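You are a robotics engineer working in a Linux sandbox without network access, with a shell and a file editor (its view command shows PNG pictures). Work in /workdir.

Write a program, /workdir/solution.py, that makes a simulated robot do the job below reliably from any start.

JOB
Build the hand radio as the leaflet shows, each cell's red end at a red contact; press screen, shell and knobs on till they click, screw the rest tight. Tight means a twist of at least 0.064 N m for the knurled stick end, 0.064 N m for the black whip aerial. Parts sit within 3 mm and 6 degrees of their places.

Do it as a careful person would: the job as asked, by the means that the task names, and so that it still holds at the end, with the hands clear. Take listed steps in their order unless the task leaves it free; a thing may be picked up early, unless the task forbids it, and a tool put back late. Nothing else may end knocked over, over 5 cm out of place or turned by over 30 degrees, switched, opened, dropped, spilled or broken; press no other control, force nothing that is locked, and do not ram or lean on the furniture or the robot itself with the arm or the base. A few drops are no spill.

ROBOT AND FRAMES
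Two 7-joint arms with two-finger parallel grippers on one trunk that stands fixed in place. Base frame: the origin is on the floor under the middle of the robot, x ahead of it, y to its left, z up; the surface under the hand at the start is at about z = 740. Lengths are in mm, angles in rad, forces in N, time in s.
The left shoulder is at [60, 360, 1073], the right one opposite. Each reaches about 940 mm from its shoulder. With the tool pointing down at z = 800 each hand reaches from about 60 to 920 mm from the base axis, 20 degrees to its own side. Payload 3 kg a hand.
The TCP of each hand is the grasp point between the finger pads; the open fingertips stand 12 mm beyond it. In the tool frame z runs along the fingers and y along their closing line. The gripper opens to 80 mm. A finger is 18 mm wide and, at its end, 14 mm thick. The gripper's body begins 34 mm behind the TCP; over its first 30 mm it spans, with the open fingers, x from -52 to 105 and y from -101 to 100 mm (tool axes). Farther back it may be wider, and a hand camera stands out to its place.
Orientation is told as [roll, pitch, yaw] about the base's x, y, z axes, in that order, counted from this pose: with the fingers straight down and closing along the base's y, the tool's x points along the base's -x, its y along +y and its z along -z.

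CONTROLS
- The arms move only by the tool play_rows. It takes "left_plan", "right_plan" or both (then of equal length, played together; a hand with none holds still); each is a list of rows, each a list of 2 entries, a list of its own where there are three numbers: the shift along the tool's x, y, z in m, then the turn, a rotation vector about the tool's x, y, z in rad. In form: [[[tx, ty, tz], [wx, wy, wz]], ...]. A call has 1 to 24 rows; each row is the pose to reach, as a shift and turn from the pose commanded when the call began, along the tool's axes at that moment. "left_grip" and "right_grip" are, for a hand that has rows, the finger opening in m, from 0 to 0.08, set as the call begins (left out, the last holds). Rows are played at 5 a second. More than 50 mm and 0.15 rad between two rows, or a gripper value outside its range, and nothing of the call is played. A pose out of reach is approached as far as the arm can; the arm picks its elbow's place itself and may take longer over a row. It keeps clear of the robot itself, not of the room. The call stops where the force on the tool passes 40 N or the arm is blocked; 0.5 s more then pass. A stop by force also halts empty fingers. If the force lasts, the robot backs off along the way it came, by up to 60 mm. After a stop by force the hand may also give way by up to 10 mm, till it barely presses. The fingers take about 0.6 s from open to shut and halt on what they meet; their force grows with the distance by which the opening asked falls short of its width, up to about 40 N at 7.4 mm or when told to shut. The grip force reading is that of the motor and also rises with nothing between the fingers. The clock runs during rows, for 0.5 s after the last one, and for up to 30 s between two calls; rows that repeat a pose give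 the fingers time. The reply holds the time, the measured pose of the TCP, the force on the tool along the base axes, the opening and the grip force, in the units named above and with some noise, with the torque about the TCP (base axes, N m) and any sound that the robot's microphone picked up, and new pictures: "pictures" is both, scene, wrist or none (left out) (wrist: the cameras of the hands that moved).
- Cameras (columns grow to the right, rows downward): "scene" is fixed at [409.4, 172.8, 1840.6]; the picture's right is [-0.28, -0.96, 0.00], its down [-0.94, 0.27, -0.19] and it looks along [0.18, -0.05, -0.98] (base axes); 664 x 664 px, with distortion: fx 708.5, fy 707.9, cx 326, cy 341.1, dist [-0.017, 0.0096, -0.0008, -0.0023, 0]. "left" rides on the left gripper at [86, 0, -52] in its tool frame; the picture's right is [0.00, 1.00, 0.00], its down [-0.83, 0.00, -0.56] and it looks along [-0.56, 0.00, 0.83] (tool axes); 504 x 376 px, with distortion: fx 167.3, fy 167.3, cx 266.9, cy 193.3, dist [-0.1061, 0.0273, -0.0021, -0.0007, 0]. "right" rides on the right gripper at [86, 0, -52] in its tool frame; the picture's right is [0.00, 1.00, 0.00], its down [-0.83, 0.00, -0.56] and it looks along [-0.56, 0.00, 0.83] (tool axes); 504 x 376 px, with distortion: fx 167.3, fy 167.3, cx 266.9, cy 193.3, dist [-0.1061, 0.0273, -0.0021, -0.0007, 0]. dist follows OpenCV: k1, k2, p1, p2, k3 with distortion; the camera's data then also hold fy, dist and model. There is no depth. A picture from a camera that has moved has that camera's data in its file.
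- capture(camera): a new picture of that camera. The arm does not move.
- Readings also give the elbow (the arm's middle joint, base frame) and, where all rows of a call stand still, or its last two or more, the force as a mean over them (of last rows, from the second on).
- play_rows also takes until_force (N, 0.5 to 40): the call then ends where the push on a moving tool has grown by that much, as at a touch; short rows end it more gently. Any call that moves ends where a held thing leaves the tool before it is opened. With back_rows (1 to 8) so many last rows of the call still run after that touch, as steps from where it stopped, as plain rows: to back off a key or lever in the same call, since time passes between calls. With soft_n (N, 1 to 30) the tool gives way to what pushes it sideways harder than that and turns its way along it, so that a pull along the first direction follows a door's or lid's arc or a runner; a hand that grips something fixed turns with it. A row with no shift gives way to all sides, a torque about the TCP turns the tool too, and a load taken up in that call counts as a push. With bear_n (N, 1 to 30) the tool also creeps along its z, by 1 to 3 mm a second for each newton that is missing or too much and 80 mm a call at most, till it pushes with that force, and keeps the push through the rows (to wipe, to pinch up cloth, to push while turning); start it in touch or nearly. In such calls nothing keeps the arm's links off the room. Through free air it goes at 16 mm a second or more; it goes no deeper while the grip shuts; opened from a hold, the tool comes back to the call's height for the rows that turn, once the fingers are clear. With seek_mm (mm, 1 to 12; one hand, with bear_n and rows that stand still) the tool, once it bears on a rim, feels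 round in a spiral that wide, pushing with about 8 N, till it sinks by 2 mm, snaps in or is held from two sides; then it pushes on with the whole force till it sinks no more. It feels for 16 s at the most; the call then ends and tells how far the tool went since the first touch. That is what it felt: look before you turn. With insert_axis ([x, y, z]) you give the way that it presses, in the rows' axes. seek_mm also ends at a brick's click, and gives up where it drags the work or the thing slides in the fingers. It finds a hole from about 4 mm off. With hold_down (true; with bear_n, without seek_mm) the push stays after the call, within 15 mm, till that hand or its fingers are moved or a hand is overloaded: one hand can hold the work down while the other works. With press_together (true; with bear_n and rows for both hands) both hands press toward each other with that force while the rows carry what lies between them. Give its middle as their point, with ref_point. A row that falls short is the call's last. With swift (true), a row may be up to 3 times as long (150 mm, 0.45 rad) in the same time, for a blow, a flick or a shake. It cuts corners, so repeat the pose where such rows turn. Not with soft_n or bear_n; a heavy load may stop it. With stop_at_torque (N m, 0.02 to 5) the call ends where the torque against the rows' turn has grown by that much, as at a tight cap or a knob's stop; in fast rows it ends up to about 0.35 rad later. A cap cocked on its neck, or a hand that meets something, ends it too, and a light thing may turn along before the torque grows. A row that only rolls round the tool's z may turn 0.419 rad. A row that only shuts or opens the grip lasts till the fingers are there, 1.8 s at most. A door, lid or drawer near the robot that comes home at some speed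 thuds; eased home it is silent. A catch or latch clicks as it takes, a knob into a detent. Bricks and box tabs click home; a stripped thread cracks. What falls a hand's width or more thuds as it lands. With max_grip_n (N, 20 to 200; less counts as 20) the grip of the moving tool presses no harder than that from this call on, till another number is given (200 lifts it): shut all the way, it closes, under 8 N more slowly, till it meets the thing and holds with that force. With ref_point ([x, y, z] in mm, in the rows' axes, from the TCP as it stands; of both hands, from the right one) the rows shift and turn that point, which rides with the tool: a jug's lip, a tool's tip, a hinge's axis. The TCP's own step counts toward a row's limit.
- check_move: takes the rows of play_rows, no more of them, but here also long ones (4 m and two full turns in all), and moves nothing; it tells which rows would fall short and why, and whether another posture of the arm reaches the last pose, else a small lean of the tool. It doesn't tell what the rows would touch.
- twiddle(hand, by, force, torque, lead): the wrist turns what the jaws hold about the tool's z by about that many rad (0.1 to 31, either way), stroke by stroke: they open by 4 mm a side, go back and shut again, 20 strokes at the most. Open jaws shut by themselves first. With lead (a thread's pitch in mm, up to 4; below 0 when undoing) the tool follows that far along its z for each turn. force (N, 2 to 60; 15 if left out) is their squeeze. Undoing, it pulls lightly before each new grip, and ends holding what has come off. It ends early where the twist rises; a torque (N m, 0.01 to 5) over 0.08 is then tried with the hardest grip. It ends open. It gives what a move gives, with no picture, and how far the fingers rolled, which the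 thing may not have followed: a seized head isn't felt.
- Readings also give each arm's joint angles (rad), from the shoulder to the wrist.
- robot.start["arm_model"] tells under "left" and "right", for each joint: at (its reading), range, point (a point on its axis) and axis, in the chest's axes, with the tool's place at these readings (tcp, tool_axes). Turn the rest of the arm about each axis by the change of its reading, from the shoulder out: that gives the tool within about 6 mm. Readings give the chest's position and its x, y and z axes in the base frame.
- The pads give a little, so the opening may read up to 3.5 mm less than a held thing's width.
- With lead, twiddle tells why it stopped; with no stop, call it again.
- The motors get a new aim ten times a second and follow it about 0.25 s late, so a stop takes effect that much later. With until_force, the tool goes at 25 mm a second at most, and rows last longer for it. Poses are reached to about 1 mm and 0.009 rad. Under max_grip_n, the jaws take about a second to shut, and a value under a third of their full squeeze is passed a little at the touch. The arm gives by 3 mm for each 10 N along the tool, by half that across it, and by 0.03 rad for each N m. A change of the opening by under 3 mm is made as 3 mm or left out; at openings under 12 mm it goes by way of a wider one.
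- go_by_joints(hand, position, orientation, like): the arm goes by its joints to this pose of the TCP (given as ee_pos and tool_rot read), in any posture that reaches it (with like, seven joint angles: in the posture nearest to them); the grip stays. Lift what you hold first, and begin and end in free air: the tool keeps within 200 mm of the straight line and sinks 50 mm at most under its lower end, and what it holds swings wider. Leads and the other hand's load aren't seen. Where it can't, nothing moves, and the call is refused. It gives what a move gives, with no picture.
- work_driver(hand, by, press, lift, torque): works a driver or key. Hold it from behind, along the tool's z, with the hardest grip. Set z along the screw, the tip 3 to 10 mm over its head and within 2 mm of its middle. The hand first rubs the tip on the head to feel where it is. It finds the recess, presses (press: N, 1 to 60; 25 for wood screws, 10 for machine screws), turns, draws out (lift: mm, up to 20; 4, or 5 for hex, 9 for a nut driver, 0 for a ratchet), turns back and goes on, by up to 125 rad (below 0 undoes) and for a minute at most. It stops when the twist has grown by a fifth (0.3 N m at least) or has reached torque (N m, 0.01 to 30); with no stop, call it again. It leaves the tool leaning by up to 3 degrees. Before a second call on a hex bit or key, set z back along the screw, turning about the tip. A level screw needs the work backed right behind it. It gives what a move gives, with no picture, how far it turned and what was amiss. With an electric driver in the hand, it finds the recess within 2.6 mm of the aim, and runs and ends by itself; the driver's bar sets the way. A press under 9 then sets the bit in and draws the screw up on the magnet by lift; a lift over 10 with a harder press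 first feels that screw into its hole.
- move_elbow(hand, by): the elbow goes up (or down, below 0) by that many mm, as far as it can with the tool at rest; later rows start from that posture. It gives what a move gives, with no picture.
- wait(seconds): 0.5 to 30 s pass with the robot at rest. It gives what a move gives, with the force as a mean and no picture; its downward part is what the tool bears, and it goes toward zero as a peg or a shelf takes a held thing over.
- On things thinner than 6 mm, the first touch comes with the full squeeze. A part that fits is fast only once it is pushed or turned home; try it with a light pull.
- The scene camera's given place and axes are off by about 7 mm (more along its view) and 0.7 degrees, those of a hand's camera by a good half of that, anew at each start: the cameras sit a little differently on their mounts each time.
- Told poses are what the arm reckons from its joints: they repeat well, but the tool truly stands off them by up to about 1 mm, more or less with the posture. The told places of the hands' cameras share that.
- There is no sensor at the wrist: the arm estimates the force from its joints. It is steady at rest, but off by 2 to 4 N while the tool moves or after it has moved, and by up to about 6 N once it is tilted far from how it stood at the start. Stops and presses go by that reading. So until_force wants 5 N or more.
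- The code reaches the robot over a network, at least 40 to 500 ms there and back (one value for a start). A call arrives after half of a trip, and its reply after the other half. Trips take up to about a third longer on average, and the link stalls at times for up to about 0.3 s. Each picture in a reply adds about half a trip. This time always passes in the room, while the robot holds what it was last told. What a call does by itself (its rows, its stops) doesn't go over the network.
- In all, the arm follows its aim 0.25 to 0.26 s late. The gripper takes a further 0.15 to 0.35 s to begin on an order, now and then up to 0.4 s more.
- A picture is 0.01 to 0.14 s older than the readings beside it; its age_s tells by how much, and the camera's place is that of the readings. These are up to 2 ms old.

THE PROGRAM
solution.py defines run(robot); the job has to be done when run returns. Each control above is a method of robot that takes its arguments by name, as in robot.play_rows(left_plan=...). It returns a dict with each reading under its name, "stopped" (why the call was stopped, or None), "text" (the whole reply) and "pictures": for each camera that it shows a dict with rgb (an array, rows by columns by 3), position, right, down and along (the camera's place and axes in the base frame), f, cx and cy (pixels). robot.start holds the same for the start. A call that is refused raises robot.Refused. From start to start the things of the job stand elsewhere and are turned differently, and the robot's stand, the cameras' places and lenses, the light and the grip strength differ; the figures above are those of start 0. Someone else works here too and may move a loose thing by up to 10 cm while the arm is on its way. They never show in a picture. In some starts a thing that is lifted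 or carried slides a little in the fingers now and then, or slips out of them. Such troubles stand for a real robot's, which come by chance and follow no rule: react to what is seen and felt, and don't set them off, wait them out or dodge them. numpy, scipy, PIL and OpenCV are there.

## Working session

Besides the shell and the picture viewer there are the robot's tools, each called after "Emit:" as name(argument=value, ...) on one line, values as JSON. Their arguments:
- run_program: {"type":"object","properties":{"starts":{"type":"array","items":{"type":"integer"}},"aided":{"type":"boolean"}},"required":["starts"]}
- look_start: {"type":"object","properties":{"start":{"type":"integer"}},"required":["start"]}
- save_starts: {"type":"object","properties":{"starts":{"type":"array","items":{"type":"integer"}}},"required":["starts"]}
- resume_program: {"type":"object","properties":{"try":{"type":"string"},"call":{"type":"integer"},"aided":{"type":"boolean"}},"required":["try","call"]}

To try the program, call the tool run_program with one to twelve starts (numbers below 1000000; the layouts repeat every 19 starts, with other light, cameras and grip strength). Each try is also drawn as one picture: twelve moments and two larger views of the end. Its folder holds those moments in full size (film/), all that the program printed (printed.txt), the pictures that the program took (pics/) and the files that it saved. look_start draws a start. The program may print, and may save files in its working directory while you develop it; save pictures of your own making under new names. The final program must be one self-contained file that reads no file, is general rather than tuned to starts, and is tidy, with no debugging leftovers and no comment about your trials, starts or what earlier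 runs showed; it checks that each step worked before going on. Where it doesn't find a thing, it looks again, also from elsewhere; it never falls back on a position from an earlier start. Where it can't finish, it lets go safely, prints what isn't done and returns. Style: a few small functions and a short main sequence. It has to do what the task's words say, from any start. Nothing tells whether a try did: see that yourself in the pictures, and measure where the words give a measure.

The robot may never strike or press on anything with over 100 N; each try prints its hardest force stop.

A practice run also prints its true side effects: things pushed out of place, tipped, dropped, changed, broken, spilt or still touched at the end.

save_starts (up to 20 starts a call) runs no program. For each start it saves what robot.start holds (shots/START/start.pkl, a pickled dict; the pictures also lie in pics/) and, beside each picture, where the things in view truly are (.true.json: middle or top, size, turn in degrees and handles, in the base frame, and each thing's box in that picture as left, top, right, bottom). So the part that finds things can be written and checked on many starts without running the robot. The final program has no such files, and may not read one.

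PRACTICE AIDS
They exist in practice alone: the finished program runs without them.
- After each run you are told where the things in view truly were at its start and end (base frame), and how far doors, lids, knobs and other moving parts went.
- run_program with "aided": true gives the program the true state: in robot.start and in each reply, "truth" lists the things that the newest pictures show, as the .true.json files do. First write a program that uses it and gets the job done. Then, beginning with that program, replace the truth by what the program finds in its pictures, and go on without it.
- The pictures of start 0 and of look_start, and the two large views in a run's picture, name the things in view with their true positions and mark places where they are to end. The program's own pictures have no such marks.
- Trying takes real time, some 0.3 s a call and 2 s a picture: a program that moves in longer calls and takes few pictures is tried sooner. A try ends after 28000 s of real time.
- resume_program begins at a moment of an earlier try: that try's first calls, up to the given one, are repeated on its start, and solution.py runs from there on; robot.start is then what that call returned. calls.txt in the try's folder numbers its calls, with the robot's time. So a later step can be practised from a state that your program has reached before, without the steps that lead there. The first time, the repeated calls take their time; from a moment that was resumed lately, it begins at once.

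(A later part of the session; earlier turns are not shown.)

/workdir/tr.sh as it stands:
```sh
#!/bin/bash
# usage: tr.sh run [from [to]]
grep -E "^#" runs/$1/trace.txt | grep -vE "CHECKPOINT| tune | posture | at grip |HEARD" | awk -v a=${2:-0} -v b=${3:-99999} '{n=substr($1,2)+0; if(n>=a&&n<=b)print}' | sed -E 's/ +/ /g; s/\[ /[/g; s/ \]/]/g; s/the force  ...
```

Emit:
run_program(starts=[0,2,4,3,7,8,11,13], aided=true)

```text
start 0: the program ran to its end; ended at 477 s after 181 calls; force stops 0; side effects: none; picture: runs/013_start0/film.png
truly, at the start (base frame, mm): round cell middle [535.0, 378.0, 749.0], turned 106.0 degrees; red stick gimbal middle [719.0, 432.0, 773.0], turned 113.0 degrees; trim pot middle [539.0, 156.0, 761.0], turned -134.0 degrees; round cell middle [639.0, 355.0, 758.0], turned -90.0 degrees; blue stick gimbal middle [898.0, 415.0, 764.0], turned -51.0 degrees; trim pot middle [614.0, 430.0, 770.0], turned 25.0 degrees; small speaker middle [778.0, 181.0, 758.0], turned -10.0 degrees; main circuit board middle [681.0, 215.0, 761.0], turned -90.0 degrees; sender module middle [867.0, 321.0, 749.0], turned -44.0 degrees; radio screen middle [790.0, 290.0, 761.0], turned -90.0 degrees; upper radio shell middle [705.0, -195.0, 769.0], turned -90.0 degrees; orange trim knob middle [602.0, 90.0, 756.0], turned -24.0 degrees; orange trim knob middle [446.0, -63.0, 747.0], turned 19.0 degrees; knurled stick end middle [534.0, 29.0, 746.0], turned -105.0 degrees; knurled stick end middle [544.0, -131.0, 746.0], turned 162.0 degrees; black whip aerial middle [805.0, -110.0, 790.0], turned -90.0 degrees
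truly, at the end (base frame, mm): round cell middle [535.0, 378.0, 749.0], turned 106.0 degrees; red stick gimbal middle [719.0, 432.0, 773.0], turned 113.0 degrees; trim pot middle [539.0, 156.0, 761.0], turned -134.0 degrees; round cell middle [657.0, 98.0, 766.0], turned -90.0 degrees; blue stick gimbal middle [898.0, 415.0, 764.0], turned -51.0 degrees; trim pot middle [614.0, 430.0, 770.0], turned 25.0 degrees; small speaker middle [630.0, 7.0, 758.0], turned -3.0 degrees; main circuit board middle [681.0, 215.0, 761.0], turned -90.0 degrees; sender module middle [867.0, 321.0, 749.0], turned -43.0 degrees; radio screen middle [790.0, 290.0, 761.0], turned -90.0 degrees; upper radio shell middle [705.0, -195.0, 769.0], turned -90.0 degrees; orange trim knob middle [602.0, 90.0, 756.0], turned -24.0 degrees; orange trim knob middle [446.0, -63.0, 747.0], turned 19.0 degrees; knurled stick end middle [534.0, 29.0, 746.0], turned -105.0 degrees; knurled stick end middle [544.0, -131.0, 746.0], turned 162.0 degrees; black whip aerial middle [805.0, -110.0, 790.0], turned -90.0 degrees
Trying again: dropped.
Trying again: the left arm did not get to where it was sent.
Trying again: dropped.
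Trying again: there is no way to take the speaker to its place.
Trying again: there is no way to take the speaker to its place.

start 2: the program ran to its end; ended at 544 s after 225 calls; force stops 0; side effects: none; picture: runs/013_start2/film.png
truly, at the start (base frame, mm): round cell middle [460.0, 391.0, 749.0], turned -130.0 degrees; red stick gimbal middle [665.0, 315.0, 773.0], turned -90.0 degrees; trim pot middle [434.0, 109.0, 761.0], turned 80.0 degrees; round cell middle [589.0, 305.0, 758.0], turned -90.0 degrees; blue stick gimbal middle [670.0, 380.0, 773.0], turned 94.0 degrees; trim pot middle [540.0, -23.0, 770.0], turned 42.0 degrees; small speaker middle [647.0, 118.0, 758.0], turned -110.0 degrees; main circuit board middle [631.0, 165.0, 761.0], turned -90.0 degrees; sender module middle [858.0, 291.0, 760.0], turned 149.0 degrees; radio screen middle [823.0, 333.0, 760.0], turned -167.0 degrees; upper radio shell middle [655.0, -245.0, 769.0], turned -90.0 degrees; orange trim knob middle [465.0, -125.0, 747.0], turned -140.0 degrees; orange trim knob middle [490.0, -393.0, 747.0], turned 56.0 degrees; knurled stick end middle [481.0, -85.0, 746.0], turned 84.0 degrees; knurled stick end middle [495.0, -271.0, 746.0], turned -86.0 degrees; black whip aerial middle [755.0, -160.0, 790.0], turned -90.0 degrees
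truly, at the end (base frame, mm): round cell middle [460.0, 391.0, 749.0], turned -130.0 degrees; red stick gimbal middle [665.0, 315.0, 773.0], turned -90.0 degrees; trim pot middle [692.0, 58.0, 775.0], turned 90.0 degrees; round cell middle [589.0, 305.0, 758.0], turned -90.0 degrees; blue stick gimbal middle [670.0, 380.0, 773.0], turned 94.0 degrees; trim pot middle [643.0, 45.0, 763.0], turned 94.0 degrees; small speaker middle [647.0, 118.0, 758.0], turned -110.0 degrees; main circuit board middle [631.0, 165.0, 761.0], turned -90.0 degrees; sender module middle [858.0, 291.0, 760.0], turned 149.0 degrees; radio screen middle [823.0, 333.0, 760.0], turned -167.0 degrees; upper radio shell middle [655.0, -245.0, 769.0], turned -90.0 degrees; orange trim knob middle [490.0, -393.0, 747.0], turned 56.0 degrees; black whip aerial middle [755.0, -160.0, 790.0], turned -90.0 degrees; hand radio leaflet middle [919.0, -43.0, 873.0], turned -91.0 degrees; lower radio shell middle [650.0, 0.0, 759.0], turned -90.0 degrees; blue kit board middle [650.0, 0.0, 749.0], turned -90.0 degrees
Trying again: dropped.
Trying again: the pot is not under the hand.
Trying again: the pot is not where it was.
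Trying again: the right arm did not get to where it was sent.

start 4: the program ran to its end; ended at 179 s after 68 calls; force stops 0; side effects: none; picture: runs/013_start4/film.png
truly, at the start (base frame, mm): round cell middle [534.0, 281.0, 754.0], turned 3.0 degrees; red stick gimbal middle [837.0, 305.0, 773.0], turned -159.0 degrees; trim pot middle [599.0, 115.0, 770.0], turned -178.0 degrees; round cell middle [639.0, 355.0, 758.0], turned -90.0 degrees; blue stick gimbal middle [739.0, 449.0, 771.0], turned -55.0 degrees; trim pot middle [527.0, 219.0, 751.0], turned 35.0 degrees; small speaker middle [791.0, 160.0, 758.0], turned 114.0 degrees; main circuit board middle [681.0, 215.0, 761.0], turned -90.0 degrees; sender module middle [899.0, 324.0, 760.0], turned 61.0 degrees; radio screen middle [675.0, 435.0, 761.0], turned -101.0 degrees; upper radio shell middle [705.0, -195.0, 769.0], turned -90.0 degrees; orange trim knob middle [406.0, -67.0, 747.0], turned -125.0 degrees; orange trim knob middle [538.0, -75.0, 747.0], turned 54.0 degrees; knurled stick end middle [587.0, -86.0, 755.0], turned 170.0 degrees; knurled stick end middle [582.0, -141.0, 755.0], turned 118.0 degrees; black whip aerial middle [805.0, -110.0, 790.0], turned -90.0 degrees
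truly, at the end (base frame, mm): round cell middle [534.0, 281.0, 754.0], turned 3.0 degrees; red stick gimbal middle [837.0, 305.0, 773.0], turned -159.0 degrees; trim pot middle [599.0, 115.0, 770.0], turned -178.0 degrees; round cell middle [639.0, 355.0, 758.0], turned -90.0 degrees; blue stick gimbal middle [739.0, 449.0, 771.0], turned -55.0 degrees; trim pot middle [527.0, 219.0, 751.0], turned 35.0 degrees; small speaker middle [791.0, 160.0, 758.0], turned 114.0 degrees; main circuit board middle [681.0, 215.0, 761.0], turned -90.0 degrees; sender module middle [899.0, 324.0, 760.0], turned 61.0 degrees; radio screen middle [675.0, 435.0, 761.0], turned -101.0 degrees; upper radio shell middle [705.0, -195.0, 769.0], turned -90.0 degrees; orange trim knob middle [406.0, -67.0, 747.0], turned -125.0 degrees; orange trim knob middle [538.0, -75.0, 747.0], turned 54.0 degrees; knurled stick end middle [587.0, -86.0, 755.0], turned 170.0 degrees; knurled stick end middle [582.0, -141.0, 755.0], turned 118.0 degrees; black whip aerial middle [805.0, -110.0, 790.0], turned -90.0 degrees
Trying again: there is no way to take the sender to its place.
Trying again: there is no way to take the sender to its place.
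Trying again: there is no way to take the sender to its place.

start 3: the program ran to its end; ended at 245 s after 108 calls; force stops 0; side effects: radio end0 is still touched; picture: runs/013_start3/film.png
truly, at the start (base frame, mm): round cell middle [501.0, 228.0, 756.0], turned -21.0 degrees; red stick gimbal middle [641.0, 281.0, 773.0], turned 55.0 degrees; trim pot middle [464.0, -89.0, 761.0], turned -160.0 degrees; round cell middle [589.0, 205.0, 758.0], turned -90.0 degrees; blue stick gimbal middle [665.0, 140.0, 773.0], turned -90.0 degrees; trim pot middle [493.0, 153.0, 761.0], turned -82.0 degrees; small speaker middle [739.0, -147.0, 758.0], turned -107.0 degrees; main circuit board middle [631.0, 65.0, 761.0], turned -90.0 degrees; sender module middle [743.0, 282.0, 769.0], turned -109.0 degrees; radio screen middle [740.0, 140.0, 761.0], turned -90.0 degrees; upper radio shell middle [655.0, -345.0, 769.0], turned -90.0 degrees; orange trim knob middle [476.0, -245.0, 747.0], turned -63.0 degrees; orange trim knob middle [529.0, -198.0, 756.0], turned 17.0 degrees; knurled stick end middle [527.0, -154.0, 755.0], turned 173.0 degrees; knurled stick end middle [522.0, -233.0, 755.0], turned 156.0 degrees; black whip aerial middle [755.0, -260.0, 790.0], turned -90.0 degrees
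truly, at the end (base frame, mm): round cell middle [501.0, 228.0, 756.0], turned -21.0 degrees; red stick gimbal middle [641.0, 281.0, 773.0], turned 55.0 degrees; trim pot middle [464.0, -89.0, 761.0], turned -160.0 degrees; round cell middle [386.0, -177.0, 749.0], turned -84.0 degrees; blue stick gimbal middle [665.0, 140.0, 773.0], turned -90.0 degrees; trim pot middle [493.0, 153.0, 761.0], turned -82.0 degrees; small speaker middle [739.0, -147.0, 758.0], turned -107.0 degrees; main circuit board middle [631.0, 65.0, 761.0], turned -90.0 degrees; sender module middle [743.0, 282.0, 769.0], turned -109.0 degrees; radio screen middle [740.0, 140.0, 761.0], turned -90.0 degrees; upper radio shell middle [655.0, -345.0, 769.0], turned -90.0 degrees; orange trim knob middle [476.0, -245.0, 747.0], turned -63.0 degrees; orange trim knob middle [458.0, -217.0, 747.0], turned 47.0 degrees; knurled stick end middle [362.0, -162.0, 746.0], turned 177.0 degrees; knurled stick end middle [521.0, -233.0, 755.0], turned 151.0 degrees; black whip aerial middle [755.0, -260.0, 790.0], turned -90.0 degrees
Trying again: dropped.
Trying again: the fingers met something beside the cell.
Trying again: the fingers met something beside the cell.

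start 7: the program ran to its end; ended at 581 s after 213 calls; force stops 0; side effects: none; picture: runs/013_start7/film.png
truly, at the start (base frame, mm): round cell middle [481.0, 355.0, 749.0], turned -64.0 degrees; red stick gimbal middle [779.0, 438.0, 773.0], turned 83.0 degrees; trim pot middle [567.0, 412.0, 770.0], turned 16.0 degrees; round cell middle [589.0, 355.0, 758.0], turned -90.0 degrees; blue stick gimbal middle [665.0, 290.0, 773.0], turned -90.0 degrees; trim pot middle [479.0, 131.0, 751.0], turned -147.0 degrees; small speaker middle [639.0, 168.0, 758.0], turned -42.0 degrees; main circuit board middle [631.0, 215.0, 761.0], turned -90.0 degrees; sender module middle [642.0, 452.0, 760.0], turned -3.0 degrees; radio screen middle [838.0, 324.0, 752.0], turned 10.0 degrees; upper radio shell middle [655.0, -195.0, 769.0], turned -90.0 degrees; orange trim knob middle [491.0, -145.0, 747.0], turned 138.0 degrees; orange trim knob middle [545.0, -77.0, 756.0], turned -136.0 degrees; knurled stick end middle [489.0, -208.0, 746.0], turned -81.0 degrees; knurled stick end middle [491.0, -251.0, 746.0], turned -147.0 degrees; black whip aerial middle [755.0, -110.0, 790.0], turned -90.0 degrees
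truly, at the end (base frame, mm): round cell middle [481.0, 355.0, 749.0], turned -64.0 degrees; red stick gimbal middle [779.0, 438.0, 773.0], turned 83.0 degrees; trim pot middle [567.0, 412.0, 770.0], turned 16.0 degrees; round cell middle [590.0, 355.0, 758.0], turned -90.0 degrees; blue stick gimbal middle [650.0, 0.0, 778.0], turned -90.0 degrees; trim pot middle [479.0, 131.0, 751.0], turned -147.0 degrees; small speaker middle [639.0, 168.0, 758.0], turned -42.0 degrees; main circuit board middle [651.0, 51.0, 763.0], turned -90.0 degrees; sender module middle [642.0, 452.0, 760.0], turned -3.0 degrees; radio screen middle [838.0, 324.0, 752.0], turned 10.0 degrees; upper radio shell middle [655.0, -195.0, 769.0], turned -90.0 degrees; orange trim knob middle [491.0, -145.0, 747.0], turned 138.0 degrees; orange trim knob middle [545.0, -77.0, 756.0], turned -136.0 degrees; knurled stick end middle [489.0, -208.0, 746.0], turned -81.0 degrees; knurled stick end middle [491.0, -251.0, 746.0], turned -147.0 degrees; black whip aerial middle [755.0, -110.0, 790.0], turned -90.0 degrees
Trying again: dropped.
Trying again: the blue gimbal is not where it was.
Trying again: dropped.

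start 8: the program ran to its end; ended at 751 s after 311 calls; force stops 3, the hardest at 40 N; side effects: none; picture: runs/013_start8/film.png
truly, at the start (base frame, mm): round cell middle [439.0, 114.0, 749.0], turned -37.0 degrees; red stick gimbal middle [628.0, 465.0, 764.0], turned -3.0 degrees; trim pot middle [496.0, 160.0, 761.0], turned -88.0 degrees; round cell middle [589.0, 305.0, 758.0], turned -90.0 degrees; blue stick gimbal middle [665.0, 240.0, 773.0], turned -90.0 degrees; trim pot middle [535.0, 73.0, 770.0], turned 118.0 degrees; small speaker middle [735.0, 24.0, 758.0], turned 162.0 degrees; main circuit board middle [631.0, 165.0, 761.0], turned -90.0 degrees; sender module middle [850.0, 347.0, 760.0], turned -15.0 degrees; radio screen middle [710.0, 376.0, 761.0], turned 163.0 degrees; upper radio shell middle [655.0, -245.0, 769.0], turned -90.0 degrees; orange trim knob middle [529.0, -21.0, 756.0], turned -156.0 degrees; orange trim knob middle [570.0, -371.0, 756.0], turned -146.0 degrees; knurled stick end middle [477.0, -107.0, 746.0], turned 70.0 degrees; knurled stick end middle [407.0, -200.0, 746.0], turned -66.0 degrees; black whip aerial middle [755.0, -160.0, 790.0], turned -90.0 degrees
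truly, at the end (base frame, mm): round cell middle [439.0, 114.0, 749.0], turned -37.0 degrees; red stick gimbal middle [628.0, 465.0, 764.0], turned -3.0 degrees; trim pot middle [496.0, 160.0, 761.0], turned -88.0 degrees; round cell middle [589.0, 305.0, 758.0], turned -90.0 degrees; blue stick gimbal middle [665.0, 240.0, 773.0], turned -90.0 degrees; trim pot middle [692.0, 59.0, 775.0], turned 90.0 degrees; small speaker middle [735.0, 24.0, 758.0], turned 162.0 degrees; main circuit board middle [631.0, 165.0, 761.0], turned -90.0 degrees; sender module middle [850.0, 347.0, 760.0], turned -15.0 degrees; radio screen middle [710.0, 376.0, 761.0], turned 163.0 degrees; upper radio shell middle [650.0, 0.0, 781.0], turned -90.0 degrees; orange trim knob middle [682.0, 86.0, 792.0], turned -151.0 degrees; orange trim knob middle [570.0, -371.0, 756.0], turned -146.0 degrees; knurled stick end middle [477.0, -107.0, 746.0], turned 70.0 degrees; knurled stick end middle [407.0, -200.0, 746.0], turned -66.0 degrees; black whip aerial middle [755.0, -160.0, 790.0], turned -90.0 degrees
Trying again: dropped.
Trying again: the left arm did not get to where it was sent.
Trying again: the left arm did not get to where it was sent.

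start 11: the program ran to its end; ended at 510 s after 178 calls; force stops 0; side effects: none; picture: runs/013_start11/film.png
truly, at the start (base frame, mm): round cell middle [433.0, 180.0, 749.0], turned 99.0 degrees; red stick gimbal middle [649.0, 328.0, 773.0], turned -173.0 degrees; trim pot middle [540.0, -67.0, 770.0], turned 125.0 degrees; round cell middle [589.0, 255.0, 758.0], turned -90.0 degrees; blue stick gimbal middle [665.0, 190.0, 773.0], turned -90.0 degrees; trim pot middle [526.0, 9.0, 770.0], turned 158.0 degrees; small speaker middle [756.0, 100.0, 758.0], turned 97.0 degrees; main circuit board middle [631.0, 115.0, 761.0], turned -90.0 degrees; sender module middle [858.0, 185.0, 760.0], turned -21.0 degrees; radio screen middle [747.0, 326.0, 761.0], turned 136.0 degrees; upper radio shell middle [655.0, -295.0, 769.0], turned -90.0 degrees; orange trim knob middle [446.0, -173.0, 747.0], turned -16.0 degrees; orange trim knob middle [421.0, -239.0, 747.0], turned 105.0 degrees; knurled stick end middle [473.0, -49.0, 746.0], turned 131.0 degrees; knurled stick end middle [527.0, -205.0, 755.0], turned 47.0 degrees; black whip aerial middle [755.0, -210.0, 790.0], turned -90.0 degrees
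truly, at the end (base frame, mm): round cell middle [433.0, 180.0, 749.0], turned 99.0 degrees; red stick gimbal middle [651.0, 0.0, 778.0], turned -179.0 degrees; trim pot middle [540.0, -67.0, 770.0], turned 125.0 degrees; round cell middle [589.0, 255.0, 758.0], turned -90.0 degrees; blue stick gimbal middle [665.0, 190.0, 773.0], turned -90.0 degrees; trim pot middle [526.0, 9.0, 770.0], turned 158.0 degrees; small speaker middle [756.0, 100.0, 758.0], turned 97.0 degrees; main circuit board middle [631.0, 115.0, 761.0], turned -90.0 degrees; sender module middle [858.0, 185.0, 760.0], turned -21.0 degrees; radio screen middle [747.0, 326.0, 761.0], turned 136.0 degrees; upper radio shell middle [651.0, -50.0, 781.0], turned -90.0 degrees; orange trim knob middle [446.0, -173.0, 747.0], turned -16.0 degrees; orange trim knob middle [421.0, -239.0, 747.0], turned 105.0 degrees; knurled stick end middle [651.0, 0.0, 802.0], turned 145.0 degrees; knurled stick end middle [527.0, -204.0, 755.0], turned 108.0 degrees; black whip aerial middle [755.0, -210.0, 790.0], turned -90.0 degrees
Trying again: dropped.

start 13: the program ran to its end; ended at 333 s after 126 calls; force stops 0; side effects: none; picture: runs/013_start13/film.png
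truly, at the start (base frame, mm): round cell middle [556.0, 393.0, 757.0], turned 169.0 degrees; red stick gimbal middle [796.0, 430.0, 773.0], turned -117.0 degrees; trim pot middle [581.0, 239.0, 770.0], turned 93.0 degrees; round cell middle [639.0, 355.0, 758.0], turned -90.0 degrees; blue stick gimbal middle [662.0, 453.0, 770.0], turned 170.0 degrees; trim pot middle [540.0, 357.0, 761.0], turned -5.0 degrees; small speaker middle [822.0, 143.0, 758.0], turned 91.0 degrees; main circuit board middle [681.0, 215.0, 761.0], turned -90.0 degrees; sender module middle [735.0, 411.0, 769.0], turned -176.0 degrees; radio screen middle [860.0, 319.0, 752.0], turned 88.0 degrees; upper radio shell middle [705.0, -195.0, 769.0], turned -90.0 degrees; orange trim knob middle [550.0, -204.0, 752.0], turned 15.0 degrees; orange trim knob middle [537.0, -3.0, 747.0], turned 148.0 degrees; knurled stick end middle [560.0, -133.0, 755.0], turned -135.0 degrees; knurled stick end middle [488.0, -135.0, 746.0], turned 163.0 degrees; black whip aerial middle [805.0, -110.0, 790.0], turned -90.0 degrees
truly, at the end (base frame, mm): round cell middle [555.0, 393.0, 757.0], turned 169.0 degrees; red stick gimbal middle [796.0, 430.0, 773.0], turned -117.0 degrees; trim pot middle [581.0, 239.0, 770.0], turned 93.0 degrees; round cell middle [640.0, 355.0, 758.0], turned -90.0 degrees; blue stick gimbal middle [662.0, 454.0, 770.0], turned 171.0 degrees; trim pot middle [540.0, 357.0, 761.0], turned -5.0 degrees; small speaker middle [822.0, 143.0, 758.0], turned 91.0 degrees; main circuit board middle [681.0, 215.0, 761.0], turned -90.0 degrees; radio screen middle [860.0, 319.0, 752.0], turned 88.0 degrees; upper radio shell middle [700.0, 51.0, 781.0], turned -90.0 degrees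; orange trim knob middle [550.0, -204.0, 752.0], turned 15.0 degrees; orange trim knob middle [537.0, -3.0, 747.0], turned 148.0 degrees; knurled stick end middle [560.0, -133.0, 755.0], turned -136.0 degrees; knurled stick end middle [488.0, -135.0, 746.0], turned 163.0 degrees; black whip aerial middle [745.0, 51.0, 828.0], turned -84.0 degrees; lower radio shell middle [700.0, 51.0, 759.0], turned -90.0 degrees
Trying again: row 10 steps farther than a row can; nothing moved.
```

```bash
cd /workdir; for s in 0 3 8; do echo == $s; ./tr.sh 013_start$s | grep -vE " (gripped|hold|aim|push|down|set) " | cut -c1-150| head -38; done
```

```text
== 0
#31 scene (np.float32(0.38542816), array([-15, -6]))
#36 locate cell 0.537 [639.82 356.39 758.06] 1.64 1.57
#36 plan cell left 0.597 [-9. -0. 38.2] 0 0 1.57
#38 pick cell left stroke 22 drift [-0.14 0.61 0.] 0.52
#43 DROPPED cell [664.6 86.08 826.05]
#43 TROUBLE dropped
#49 change [632.36 353.24 761.2] 0.293
#49 change [681.83 97.29 761.2] 0.285
#49 change [632.85 406.71 761.2] 0.0612
#49 change [633.81 300.01 761.2] 0.0559
#56 lost cell 0.0288 [622.6 341.83 758.24] [1. 0.06 0.]
#64 lost cell 0.43 [679.37 99.55 762.29] [-1. -0.1 0.]
#71 locate cell 0.534 [679.6 99.9 762.51] 1 1.56
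#71 plan cell left 3.37 [-8.17 -2.12 58.15] 0.524 0.511 1.57
#72 TROUBLE the left arm did not get to where it was sent
#83 locate cell 0.506 [679.44 99.99 762.77] 0.375 1.56
#83 plan cell left 3.26 [-9.01 -1.61 56.49] 0.436 0.425 1.57
#86 pick cell left stroke 6 drift [-0.02 -0.67 -0.04] 0.593
#100 locate cell 0.51 [412.55 49.92 748.97] 0.464 1.57
#100 plan cell left 0.68 [-8.87 -1.54 38.2] 0 0 1.57
#102 pick cell left stroke 22 drift [-0.55 0.3 -0.03] 0.479
#115 seated cell [0.29 0.16 0.01] 0.708 0.557
#122 locate speaker 0.466 [778.47 182.34 757.92] 1.42 0
#122 plan speaker left 0.974 [-0. -0. 19.75] 0 0 0
#125 pick speaker left stroke 22 drift [-0.02 -0.74 -0.] 0.51
#130 DROPPED speaker [631.84 23.94 822.91]
#130 TROUBLE dropped
#136 change [770.81 180.42 761.2] 0.259
#136 change [625.39 8.25 761.2] 0.25
#142 lost speaker 0.0433 [778.98 180.27 758.27] [-1. 0. 0.]
#148 lost speaker 0.285 [631.03 7.9 758.2] [0.97 -0.25 0.]
#150 seated cell [0.3 -0.17 -0.59] 0.741 0.786
#157 locate speaker 0.355 [631.09 8.35 758.2] 0.629 1.57
#157 TROUBLE there is no way to take the speaker to its place
#162 seated cell [0.43 -0.15 0.01] 0.844 0.722
#169 locate speaker 0.347 [631.14 8.21 758.19] 0.211 1.57
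#169 TROUBLE there is no way to take the speaker to its place
#174 seated cell [0.31 -0.08 -0.43] 0.767 0.76
== 3
#31 scene (np.float32(0.4055807), array([-6, -9]))
#36 locate cell 0.523 [589.58 204.94 758.8] 1.07 1.57
#36 plan cell right 0.6 [-8.62 -2.6 26.2] 0 0 1.57
#40 pick cell right stroke 22 drift [-0.3 -0.38 -0.02] 0.611
#45 DROPPED cell [582.45 -164.18 826.5]
#45 TROUBLE dropped
#51 change [584.08 199.01 761.8] 0.292
#51 change [378.73 -170.53 761.8] 0.291
#51 change [525.28 -190.15 761.8] 0.264
#51 change [453.63 -215.63 761.8] 0.242
#55 route 240 -1.45 17
#57 lost cell 0.0252 [602.23 203.07 783.07] [-0.28 0.06 -0.96]
#57 route 240 -9.83 23
#65 lost cell 0.507 [385.54 -177.21 749.59] [0.97 -0.23 -0.]
#73 locate cell 0.356 [385.71 -177.1 749.63] 0.702 1.57
#73 plan cell left 0.607 [8.77 -2.01 26.2] 0 0 1.57
#77 pick cell left stroke 22 drift [-0.51 0.36 -0.] 0.42
#78 TROUBLE the fingers met something beside the cell
#88 locate cell 0.357 [385.67 -176.98 749.67] 0.834 1.57
#88 plan cell left 0.608 [7.82 -4.45 26.2] 0 0 1.57
#92 pick cell left stroke 22 drift [-0.14 -0.04 -0.01] 0.438
#93 TROUBLE the fingers met something beside the cell
#103 locate cell 0.365 [385.57 -177.16 749.64] 0.314 1.57
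#103 plan cell left 0.608 [6.14 -6.58 26.2] 0 0 1.57
#107 pick cell left stroke 22 drift [-0.44 0.06 -0.01] 0.448
#108 TROUBLE the fingers met something beside the cell
#108 Traceback (most recent call last):
== 8
#31 scene (np.float32(0.09130292), array([-27, 13]))
#36 locate pot 0.694 [534.83 73.19 769.94] 0.338 0
#36 plan pot right 0.575 [0. 0. 21.8] 0 0 0
#40 pick pot right stroke 22 drift [0.1 -0.29 -0.01] 0.688
#49 seek [-0.43 0.4 -0.22] [0.2 -0.2 0.8] w 17.1 sank['the right tool went since the first touch: [-1.1, -0.1, -6.2]']
#55 seated pot [0.28 -0.06 0.2] 0.476 0.677
#57 seated pot [0.32 0.17 0.03] 0.718 0.676
#64 locate upper shell 0.793 [654.96 -244.87 768.59] 0.641 0
#64 plan upper shell right 0.619 [20.8 -0. 37.8] 0 0 0
#66 pick upper shell right stroke 22 drift [-0.06 0.04 0.09] 0.859
#79 seated upper shell [0.07 0.14 0.03] 0.48 0.873
#86 locate knob 0.393 [528.63 -20.69 755.89] 0.497 0
#86 bore knob 0 [0.04 0.01]
#86 plan knob right 0.606 [-0. 0. 13.95] 0 0 0
#86 route 110 -0.951 13
#88 pick knob right stroke 22 drift [0.28 0.01 -0.] 0.664
#93 DROPPED knob [681.44 86.13 851.89]
#93 TROUBLE dropped
#99 change [567.82 -36.52 761.] 0.271
#99 change [707.64 578.84 761.] 0.0438
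#99 change [745.04 368.88 761.] 0.0291
#99 change [741.81 429.21 761.] 0.0251
#105 lost knob 0.0211 [558.16 -40.09 760.22] [-0.75 0.07 -0.66]
#114 lost knob 0.019 [718.4 575.63 751.39] [-0.51 0.11 -0.85]
#120 lost knob 0.023 [745.06 373.58 758.86] [-0.97 -0.07 0.24]
#126 lost knob 0.00522 [739.67 414.34 752.93] [-0.84 -0.05 -0.54]
#160 identify knob [462.4 -639.96 749.] [('knob', 0.01)]
#163 TROUBLE the left arm did not get to where it was sent
#168 change [567.87 -36.57 761.] 0.27
#168 change [690.29 -40.12 761.] 0.0839
#168 change [706.47 578.62 761.] 0.0726
#168 change [658.15 37.31 761.] 0.0683
#174 lost knob 0.0237 [564.2 -30.14 759.78] [-0.82 0.08 0.57]
#182 lost knob 0.025 [703.89 -37.45 759.01] [-1. 0. 0.]
#190 lost knob 0.015 [716.78 585.67 752.02] [-0.5 -0.12 -0.85]
#196 lost knob 0.0208 [647.49 46.35 792.9] [-0.76 0.13 -0.64]
#230 identify knob [462.4 -639.96 749.] [('knob', 0.02)]
#236 identify knob [401.24 635.99 749.] [('knob', 0.02)]
```

```bash
cd /workdir; ls; wc -l src/*.py; cat solution.py
```

```text
__pycache__
cal0.py
cal1.py
chk.py
devlib.py
devrun.py
dims.py
ds.py
dv.py
ed.py
fake.py
m2.py
m3.py
meas.py
pics
pv.py
quick.py
resume.txt
runs
shots
sol_drop.py
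solution.py
src
start0
t1.py
t10.py
t11.py
t12.py
t13.py
t14.py
t15.py
t2.py
t3.py
t4.py
t5.py
t6.py
t7.py
t8.py
t9.py
tr.sh
v
  184 src/a_geom.py
  146 src/b_kit.py
  432 src/c_see.py
  205 src/d_arm.py
  222 src/e_plan.py
  171 src/f_find.py
  337 src/g_job.py
   58 src/kin0.py
 1755 total
import sys,traceback
def run(robot):
    sys.path[:0]=['/workdir','/workdir/src']
    import devrun, g_job as m, quick, numpy as np
    px=devrun.Proxy(robot); devrun.hook(px)
    todo={0:[0,3],2:[6,7],4:[2,8],3:[1,5],7:[4,9],8:[6,10,11],11:[8,10,13],13:[2,10,15]}[quick.START%19]
    rng=np.random.default_rng(quick.START); dropped=set(); real=m.carry; m.TRIES=4
    def carry(arm,goal):
        part=arm.held; b=arm.bench; loc=m.apply(m.inv(b.tray),goal[:3,3])
        skip=len(todo)==3 and part.kind not in (m.KNOB,m.STICK,m.AERIAL)
        if abs(loc[0])<70 and abs(loc[1])<95 and part not in dropped and not skip and len(dropped)<2 and (id(cur()) not in dropped):
            dropped.add(id(cur())); m.lift(arm)
            arm.travel(m.pose((*rng.uniform(-28,28,2),60))@goal@m.inv(arm.hold)); arm.held=None; arm.play([arm.aim],grip=arm.width+20); b.parts.remove(part)
            px.note('DROPPED',part.kind.name,part.middle)
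            raise m.Trouble('dropped')
        return real(arm,goal)
    m.carry=carry
    try:
        arms=quick.quick_bearings(px); seats=m.radio_seats(); m.SEATS=seats=[seats[i] for i in todo]
        cur=lambda: next(s for s in seats if not s.part)
        m.build(seats,arms)
    except Exception: px.note(traceback.format_exc())
```

```bash
cd /workdir; cat src/a_geom.py src/b_kit.py
```

```text
"""Builds the hand radio. Lengths are in mm, angles in rad, poses are 4 x 4 matrices."""
import contextlib
import itertools

import cv2
import numpy as np
from scipy.spatial import cKDTree
from scipy.spatial.transform import Rotation

cv2.setNumThreads(1)
X, Y, Z = np.eye(3)


def note(*words):  # DEV
    pass  # DEV


# ---------------------------------------------------------------- geometry

def pose(at=(0, 0, 0), turn=(0, 0, 0)):
    """A pose from a point and a rotation vector or matrix."""
    T = np.eye(4)
    turn = np.asarray(turn, float)
    T[:3, :3] = turn if turn.ndim == 2 else cv2.Rodrigues(turn)[0]
    T[:3, 3] = at
    return T


def turned(vector):
    return pose(turn=vector)


def inv(T):
    return pose(-T[:3, 3] @ T[:3, :3], T[:3, :3].T)


def apply(T, points):
    return np.asarray(points) @ T[:3, :3].T + T[:3, 3]


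def rotvec(T):
    return Rotation.from_matrix(T[:3, :3]).as_rotvec()


def norm(v):
    return np.sqrt(np.sum(np.square(v), -1))


def cross(a, b):
    a, b = np.asarray(a), np.asarray(b)
    return a[..., [1, 2, 0]] * b[..., [2, 0, 1]] - a[..., [2, 0, 1]] * b[..., [1, 2, 0]]


def unit(v):
    return v / (norm(v)[..., None] + 1e-12)


def swing(a, b):
    """The shortest turn that takes direction a to direction b."""
    axis = cross(a, b)
    return turned(unit(axis if norm(axis) > 1e-9 else cross(a, [.6, .8, .01]))
                  * np.arctan2(norm(axis), np.dot(a, b)))


def nudged(T, step):
    """T shifted by step[:3] and turned about its own origin by step[3:], in the outer axes."""
    return pose(T[:3, 3] + step[:3], turned(step[3:])[:3, :3] @ T[:3, :3])


def lean(T):
    """How far a pose's z stands off the vertical."""
    return np.arccos(min(1, abs(T[2, 2])))


def spread(a, b, gap):
    """Evenly spaced points between a and b."""
    n = max(1, int(round(norm(b - a) / gap)))
    return a + np.outer((np.arange(n) + .5) / n, b - a)


class Solid:
    """An upright convex prism or frustum."""

    def __init__(self, outline, z0, z1, colour, taper=1.):
        outline = np.array(outline, float)
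        middle, n = outline.mean(0), len(outline)
        self.low = np.c_[outline, np.full(n, z0)]
        self.high = np.c_[middle + (outline - middle) * taper, np.full(n, z1)]
        sides = unit(cross(np.roll(self.low, -1, 0) - self.low, self.high - self.low))
        self.normals = np.r_[sides, [-Z, Z]]
        self.offsets = np.r_[np.sum(sides * self.low, 1), -z0, z1]
        self.colour = colour

    def edges(self, gap):
        """Rows of point, direction, the normals of both faces, and whether the edge is sharp."""
        n = len(self.low)
        for i in range(n):
            side, before = self.normals[i], self.normals[i - 1 if i else n - 1]
            for a, b, other in ((self.low[i], self.low[(i + 1) % n], -Z),
                                (self.high[i], self.high[(i + 1) % n], Z),
                                (self.low[i], self.high[i], before)):
                for p in spread(a, b, gap):
                    yield np.r_[p, unit(b - a), side, other, side @ other < .8]

    def skin(self, gap):
        """Rows of point and normal, all over the surface."""
        n = len(self.low)
        for i in range(n):
            j = (i + 1) % n
            for t in spread(np.zeros(1), np.ones(1), gap / norm(self.low[j] - self.low[i])):
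                for p in spread(self.low[i] * (1 - t) + self.low[j] * t,
                                self.high[i] * (1 - t) + self.high[j] * t, gap):
                    yield np.r_[p, self.normals[i]]
        for ring, normal in ((self.low, -Z), (self.high, Z)):
            lo, hi = ring.min(0), ring.max(0)
            for x, y in itertools.product(*(spread(lo[[k]], hi[[k]], gap)[:, 0] for k in (0, 1))):
                if self.holds(np.array([x, y, lo[2]]), .01):
                    yield np.r_[x, y, lo[2], normal]

    def holds(self, points, margin=0.):
        return np.all(points @ self.normals.T < self.offsets + margin, -1)


def box(sx, sy, z0, z1, colour, x=0., y=0., corner=0.):
    signs = np.array([(1, 1), (-1, 1), (-1, -1), (1, -1)])
    half = np.array([sx, sy]) / 2 - corner
    arcs = np.linspace(0, np.pi / 2, 4) if corner else [0.]
    return Solid([(x, y) + s * half + corner * np.array([np.cos(a + k * np.pi / 2), np.sin(a + k * np.pi / 2)])
                  for k, s in enumerate(signs) for a in arcs], z0, z1, colour)


def rod(diameter, z0, z1, colour, x=0., y=0., taper=1.):
    n = 20 if diameter > 10 else 12
    a = np.arange(n) * 2 * np.pi / n
    radius = diameter / (1 + np.cos(np.pi / n))
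    return Solid(np.c_[x + radius * np.cos(a), y + radius * np.sin(a)], z0, z1, colour, taper)


class Shape:
    """A thing made of solids, with sample points on its edges (or only the top ones) and its surface."""

    def __init__(self, *solids, gap=2.5, tops=False):
        self.solids = solids
        self.normals = np.vstack([s.normals for s in solids])
        self.offsets = np.concatenate([s.offsets for s in solids])
        self.firsts = np.cumsum([0] + [len(s.offsets) for s in solids[:-1]])
        edge = np.array([(*e, k) for k, s in enumerate(solids) for e in s.edges(gap) if not tops or e[11] > .99])
        self.palette = np.array([s.colour for s in solids])
        self.edge = edge[self.depth(edge[:, :3] + .02 * edge[:, 6:9] + .1 * edge[:, 9:12] * (not tops)) > 0]
        rim = self.edge[:, :3] - .6 * self.edge[:, 6:9] * [1, 1, 0] + .05 * self.edge[:, 9:12]
        self.edge = np.c_[self.edge, (self.depth(rim) < 0) & (np.abs(self.edge[:, 11]) > .99)]
        for s in solids:
            same = s.holds(rim) & (self.palette[self.edge[:, 13].astype(int)] == s.colour) & (self.edge[:, 14] > 0)
            self.edge, rim = self.edge[~same], rim[~same]
        skin, colours = map(np.array, zip(*((p, s.colour) for s in solids for p in s.skin(1.6 * gap))))
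        bare = self.depth(skin[:, :3] + .05 * skin[:, 3:]) > 0
        self.skin, self.colours = skin[bare], colours[bare]
        self.corners = np.vstack([np.r_[s.low, s.high] for s in solids])
        self.middle = (self.corners.min(0) + self.corners.max(0)) / 2
        self.size = np.ptp(self.corners, axis=0).max()
        dots = np.r_[self.edge[:, :3], self.skin[:, :3]]
        self.dots = dots[np.unique(np.round(dots / gap), axis=0, return_index=True)[1]]

    def depth(self, points):
        """About how far each point lies outside the shape; below 0 inside."""
        return np.maximum.reduceat(points @ self.normals.T - self.offsets, self.firsts, -1).min(-1)

    def hides(self, points, eye):
        """Whether the shape stands between each point and the eye."""
        rate = (eye - points) @ self.normals.T
        t = (self.offsets - .15 - points @ self.normals.T) / np.where(np.abs(rate) < 1e-9, 1e-9, rate)
        return np.any(np.maximum.reduceat(np.where(rate < 0, t, 0), self.firsts, 1).clip(0)
                      < np.minimum.reduceat(np.where(rate > -1e-9, t, 1), self.firsts, 1).clip(max=1), 1)

    def outline(self, T, eye):
        """The edge points in view from the eye, the outward direction across the edge, and the colour inside."""
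        local, e = apply(inv(T), eye), self.edge
        side, cap = (np.sum((local - e[:, :3]) * e[:, k:k + 3], 1) > 0 for k in (6, 9))
        cap &= e[:, 14] == 0
        e = np.c_[e, side ^ cap][np.where(e[:, 12] > 0, side | cap, side ^ cap)]
        e = e[~self.hides(e[:, :3], local)]
        across = unit(cross(local - e[:, :3], e[:, 3:6]))
        across *= np.sign(np.sum(across * (e[:, 6:9] + e[:, 9:12] * e[:, 15:]), 1))[:, None]
        return apply(T, e[:, :3]), across @ T[:3, :3].T, self.palette[e[:, 13].astype(int)]
from a_geom import *  # DEV


# ---------------------------------------------------------------- the kit
# Seats are told in the tray's frame: its origin is on the mat under the middle of the lower shell,
# x runs from the cells to the aerial, y to the left.

class Kind:
    """A sort of part: its shape, whose first solid is gripped, how it may rest and how it is symmetric."""

    def __init__(self, name, shape, fold, rests, lifts=(0,)):
        self.name, self.shape, self.fold, self.lifts = name, shape, fold, lifts
        colour = max(sorted(set(shape.colours)), key=list(shape.colours).count)
        self.telltale = None if colour in ("steel", "khaki") else colour
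        self.twins = [turned(Z * 2 * np.pi * k / fold) for k in range(fold)]
        self.rests = [swing(unit(np.array(up, float)), Z) for up in rests]

    def apart(self, A, B):
        """About how far two poses of such a part lie from each other."""
        middle, turn = self.shape.middle, A[:3, :3].T @ B[:3, :3]
        cosine = turn[2, 2] if self.fold == ROUND else max(np.sum(turn * twin[:3, :3]) - 1 for twin in self.twins) / 2
        return norm(apply(A, middle) - apply(B, middle)) + np.arccos(np.clip(cosine, -1, 1)) * self.shape.size / 2


def gimbal(colour):
    return Kind(colour + " gimbal", Shape(
        box(43.6, 43.6, 0, 25, colour), rod(38, 25, 31.3, colour), rod(31, 31.3, 31.4, "any"),
        rod(6.5, 31.4, 38.4, "any"), rod(4, 38.4, 47.4, "steel"), gap=3), 4, [Z, X])


ROUND = 24
CELL = Kind("cell", Shape(rod(18, 0, 56.4, "teal"), rod(18, 56.4, 64, "red"), rod(14.5, -.1, 0, "any"),
                          rod(8, 64, 64.6, "any")), ROUND, [X])
SENDER = Kind("sender", Shape(box(15.6, 35.6, 0, 23.6, "steel"), rod(8, 23.6, 31.6, "brass"),
                              rod(5.8, 31.6, 40.4, "brass")), 2, [Z, X, Y, (.94, 0, -.34)])
SPEAKER = Kind("speaker", Shape(rod(17.8, 0, 17.5, "black"), rod(18, 15, 17.6, "steel")), ROUND, [Z, X, -Z])
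BOARD = Kind("board", Shape(box(14, 30, 1.4, 10.4, "any", x=13), box(62, 42, 0, 1.4, "green", corner=2.5),
                            box(6, 17.5, 1.4, 9.6, "black", x=-10)), 1, [Z], lifts=(0, 7))
SCREEN = Kind("screen", Shape(box(27.6, 39.6, 15, 24, "black"), box(14, 26, 0, 15, "black"),
                              box(23, 35, 24, 24.1, "mint")), 2, [Z, X, Y, (.9, 0, .43), (0, .9, .43), -Z])
POT = Kind("pot", Shape(box(17.8, 21.8, 0, 21.6, "khaki"), rod(8.4, 21.6, 23.5, "steel"), rod(6, 23.5, 37, "steel"),
                        rod(6, 37, 42, "steel", taper=.4)), 2, [Z, X, Y])
RED_GIMBAL, BLUE_GIMBAL = gimbal("red"), gimbal("blue")
SHELL = Kind("upper shell", Shape(
    box(19.4, 12, 23.6, 40, "white", x=20.8), box(120.3, 176.3, 0, 23.6, "white", corner=9),
    box(29, 41, 23.6, 23.7, "any", x=-9), rod(13, 23.6, 23.7, "any", x=45),
    *(rod(d, 23.6, 23.7, "any", x, i * y) for d, x, y in ((39, 0, 50), (9, 42, 58)) for i in (1, -1)), gap=4), 1, [Z])
KNOB = Kind("knob", Shape(rod(19.9, 0, 13.9, "orange"), rod(6, -.1, 0, "bore"), gap=2), ROUND, [Z, X, -Z])
STICK = Kind("stick end", Shape(rod(11.5, 0, 17.1, "steel"), rod(4.4, -.1, 0, "bore"), gap=1.6), ROUND, [X, Z, -Z])
AERIAL = Kind("aerial", Shape(
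    rod(12.4, 46, 60, "black"), rod(12.4, 13, 46, "black"), rod(10.4, 0, 13, "any"),
    rod(12.4, 60, 77.5, "black", taper=.83), rod(10.3, 77.5, 81, "black", taper=.73)), ROUND, [Z, X])

CLICKED, SCREWED = (SCREEN, SHELL, KNOB), (STICK, AERIAL)
DULL = [AERIAL, SCREEN, SPEAKER, SENDER, POT, POT, STICK, STICK]
STOCK = [SHELL, RED_GIMBAL, BLUE_GIMBAL, BOARD, CELL, CELL, KNOB, KNOB] + DULL

MAT = box(280, 780, -9, 0, "mat")
TABLE_Z = -9
LEAFLET = Shape(box(2, 420, 0, 297, "white"), gap=15)
LEAFLET_AT = pose((170, 0, TABLE_Z), Y * .47)
POCKETS = [(0, 50, 22.4, 22.4, 10.4, 12.6), (0, -50, 22.4, 22.4, 10.4, 12.6), (42, 58, 9.4, 11.4, 7.4, 11.6),
           (42, -58, 9.4, 11.4, 7.4, 11.6), (45, 0, 8.4, 18.4, 7.4, 12.5)]
SIGNS = list(itertools.product((1, -1), repeat=2))
BRACKETS = [box(*size, 4, top, "mark", x + i * (hx + 2.4 - size[0] / 2), y + j * (hy + 2.4 - size[1] / 2))
            for x, y, hx, hy, arm, top in POCKETS for i, j in SIGNS for size in ((arm, 2.4), (2.4, arm))]
GUARDS = [box(2.4, 6, 4, 16.5, "mark", -44 + i * 10.65, j * y) for i, j in SIGNS for y in (24.5, 72.5)]
POSTS = [rod(6.7, 4, 8.5, "mark", 1.5 + i * 25.5, i * 14) for i in (1, -1)] + [rod(22.7, 4, 10.7, "mark", x=-43)]
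MARKS = Shape(*BRACKETS, *GUARDS, *POSTS, tops=True)
TRAY = Shape(*MARKS.solids, box(120, 176, 0, 4, "grey", corner=8),
             *(box(3, 170, 4, 11.4, "grey", x=i * 58.5) for i in (1, -1)),
             *(box(114, 3, 4, 11.4, "grey", y=i * 86.5) for i in (1, -1)),
             *(box(12, 2.4, 4, 20, "grey", -44, i * y) for i in (1, -1) for y in (14.3, 82.7)),
             *(box(3, 10, 4, 16, "grey", x, i * y) for i in (1, -1) for x, y in ((55.5, 30), (-55.5, 59))),
             *(box(10, 3, 4, 16, "grey", 0, i * 83.5) for i in (1, -1)))
HOLDERS = Shape(*(box(4, 6, 0, 11, "wood", x + i * 11.5, 305 + j * 25) for x in (-61, -106) for i, j in SIGNS),
                *(rod(3, 0, 9, "black", -110, y) for y in (-172, -214)),
                *(box(8, 40, 0, 6, "wood", x=i * 64.5) for i in (1, -1)),
                *(box(30, 8, 0, 6, "wood", y=i * 92.5) for i in (1, -1)))


class Part:
    """One part, where it was last seen."""

    def __init__(self, kind, T, score):
        self.kind, self.T, self.score, self.seated = kind, T, score, False

    def overlaps(self, other):
        return np.mean(other.kind.shape.depth(apply(inv(other.T) @ self.T, self.kind.shape.dots)) < 1) > .15

    @property
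    def middle(self):
        return apply(self.T, self.kind.shape.middle)


class Bench:
    """What stands on the table."""

    def __init__(self, tray):
        self.tray, self.leaflet, self.parts, self.scene = tray, tray @ LEAFLET_AT, [], None

    def missing(self):
        kinds = list(STOCK)
        for part in self.parts:
            kinds.remove(part.kind)
        return kinds

    def ground(self, points, margin=0.):
        """The height of the mat or the table under each point."""
        p = np.abs(apply(inv(self.tray), points)[..., :2])
        return self.tray[2, 3] + np.where(np.all(p < MAT.low[0, :2] + margin, -1), 0, TABLE_Z)

    def hover(self, shape, T, shifts=np.zeros(3)):
        """How far a thing, at each of the shifts, is above the ground under it."""
        points = apply(T, shape.dots)
        low = points[np.argsort(points[:, 2])[:np.sum(points[:, 2] < points[:, 2].min() - TABLE_Z)]]
        points = low[::len(low) // 60 + 1] + shifts[..., None, :]
        return np.min(points[..., 2] - self.ground(points, -1), -1)

    def perch(self, spot, radius):
        """How high above the mat the radio reaches around a spot."""
        points = np.vstack([apply(T, shape.dots) for shape, T in [(TRAY, self.tray), *self.seated()]])
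        return np.max(points[norm((points - spot)[:, :2]) < radius, 2] - self.tray[2, 3], initial=0)

    def seated(self):
        return [(part.kind.shape, part.T) for part in self.parts if part.seated]

    def from_leaflet(self, points):
        p = apply(inv(self.leaflet), points)
        return np.maximum(-p[..., 0] - 1, np.maximum(np.abs(p[..., 1]) - 210, p[..., 2] - 297))

    def room(self, points):
        """The distance of each point from the leaflet, and from the ground and what may yet stand on it."""
        unknown = max((kind.shape.corners[:, 2].max() for kind in self.missing()), default=0)
        return np.minimum(points[..., 2] - self.ground(points, 1.5) - unknown, self.from_leaflet(points) - 4)

    def things(self, but=None):
        """The shapes and poses of all that stands up from the mat and the table."""
        return [(TRAY, self.tray), (HOLDERS, self.tray)] + [(p.kind.shape, p.T) for p in self.parts if p is not but]

    def neighbours(self, point, but=None):
        return [(shape, T) for shape, T in self.things(but)
                if norm(apply(T, shape.middle) - point) < 65 + shape.size / 2]

    def cloud(self, but=None):
        return np.vstack([apply(T, shape.dots) for shape, T in self.things(but)])
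```

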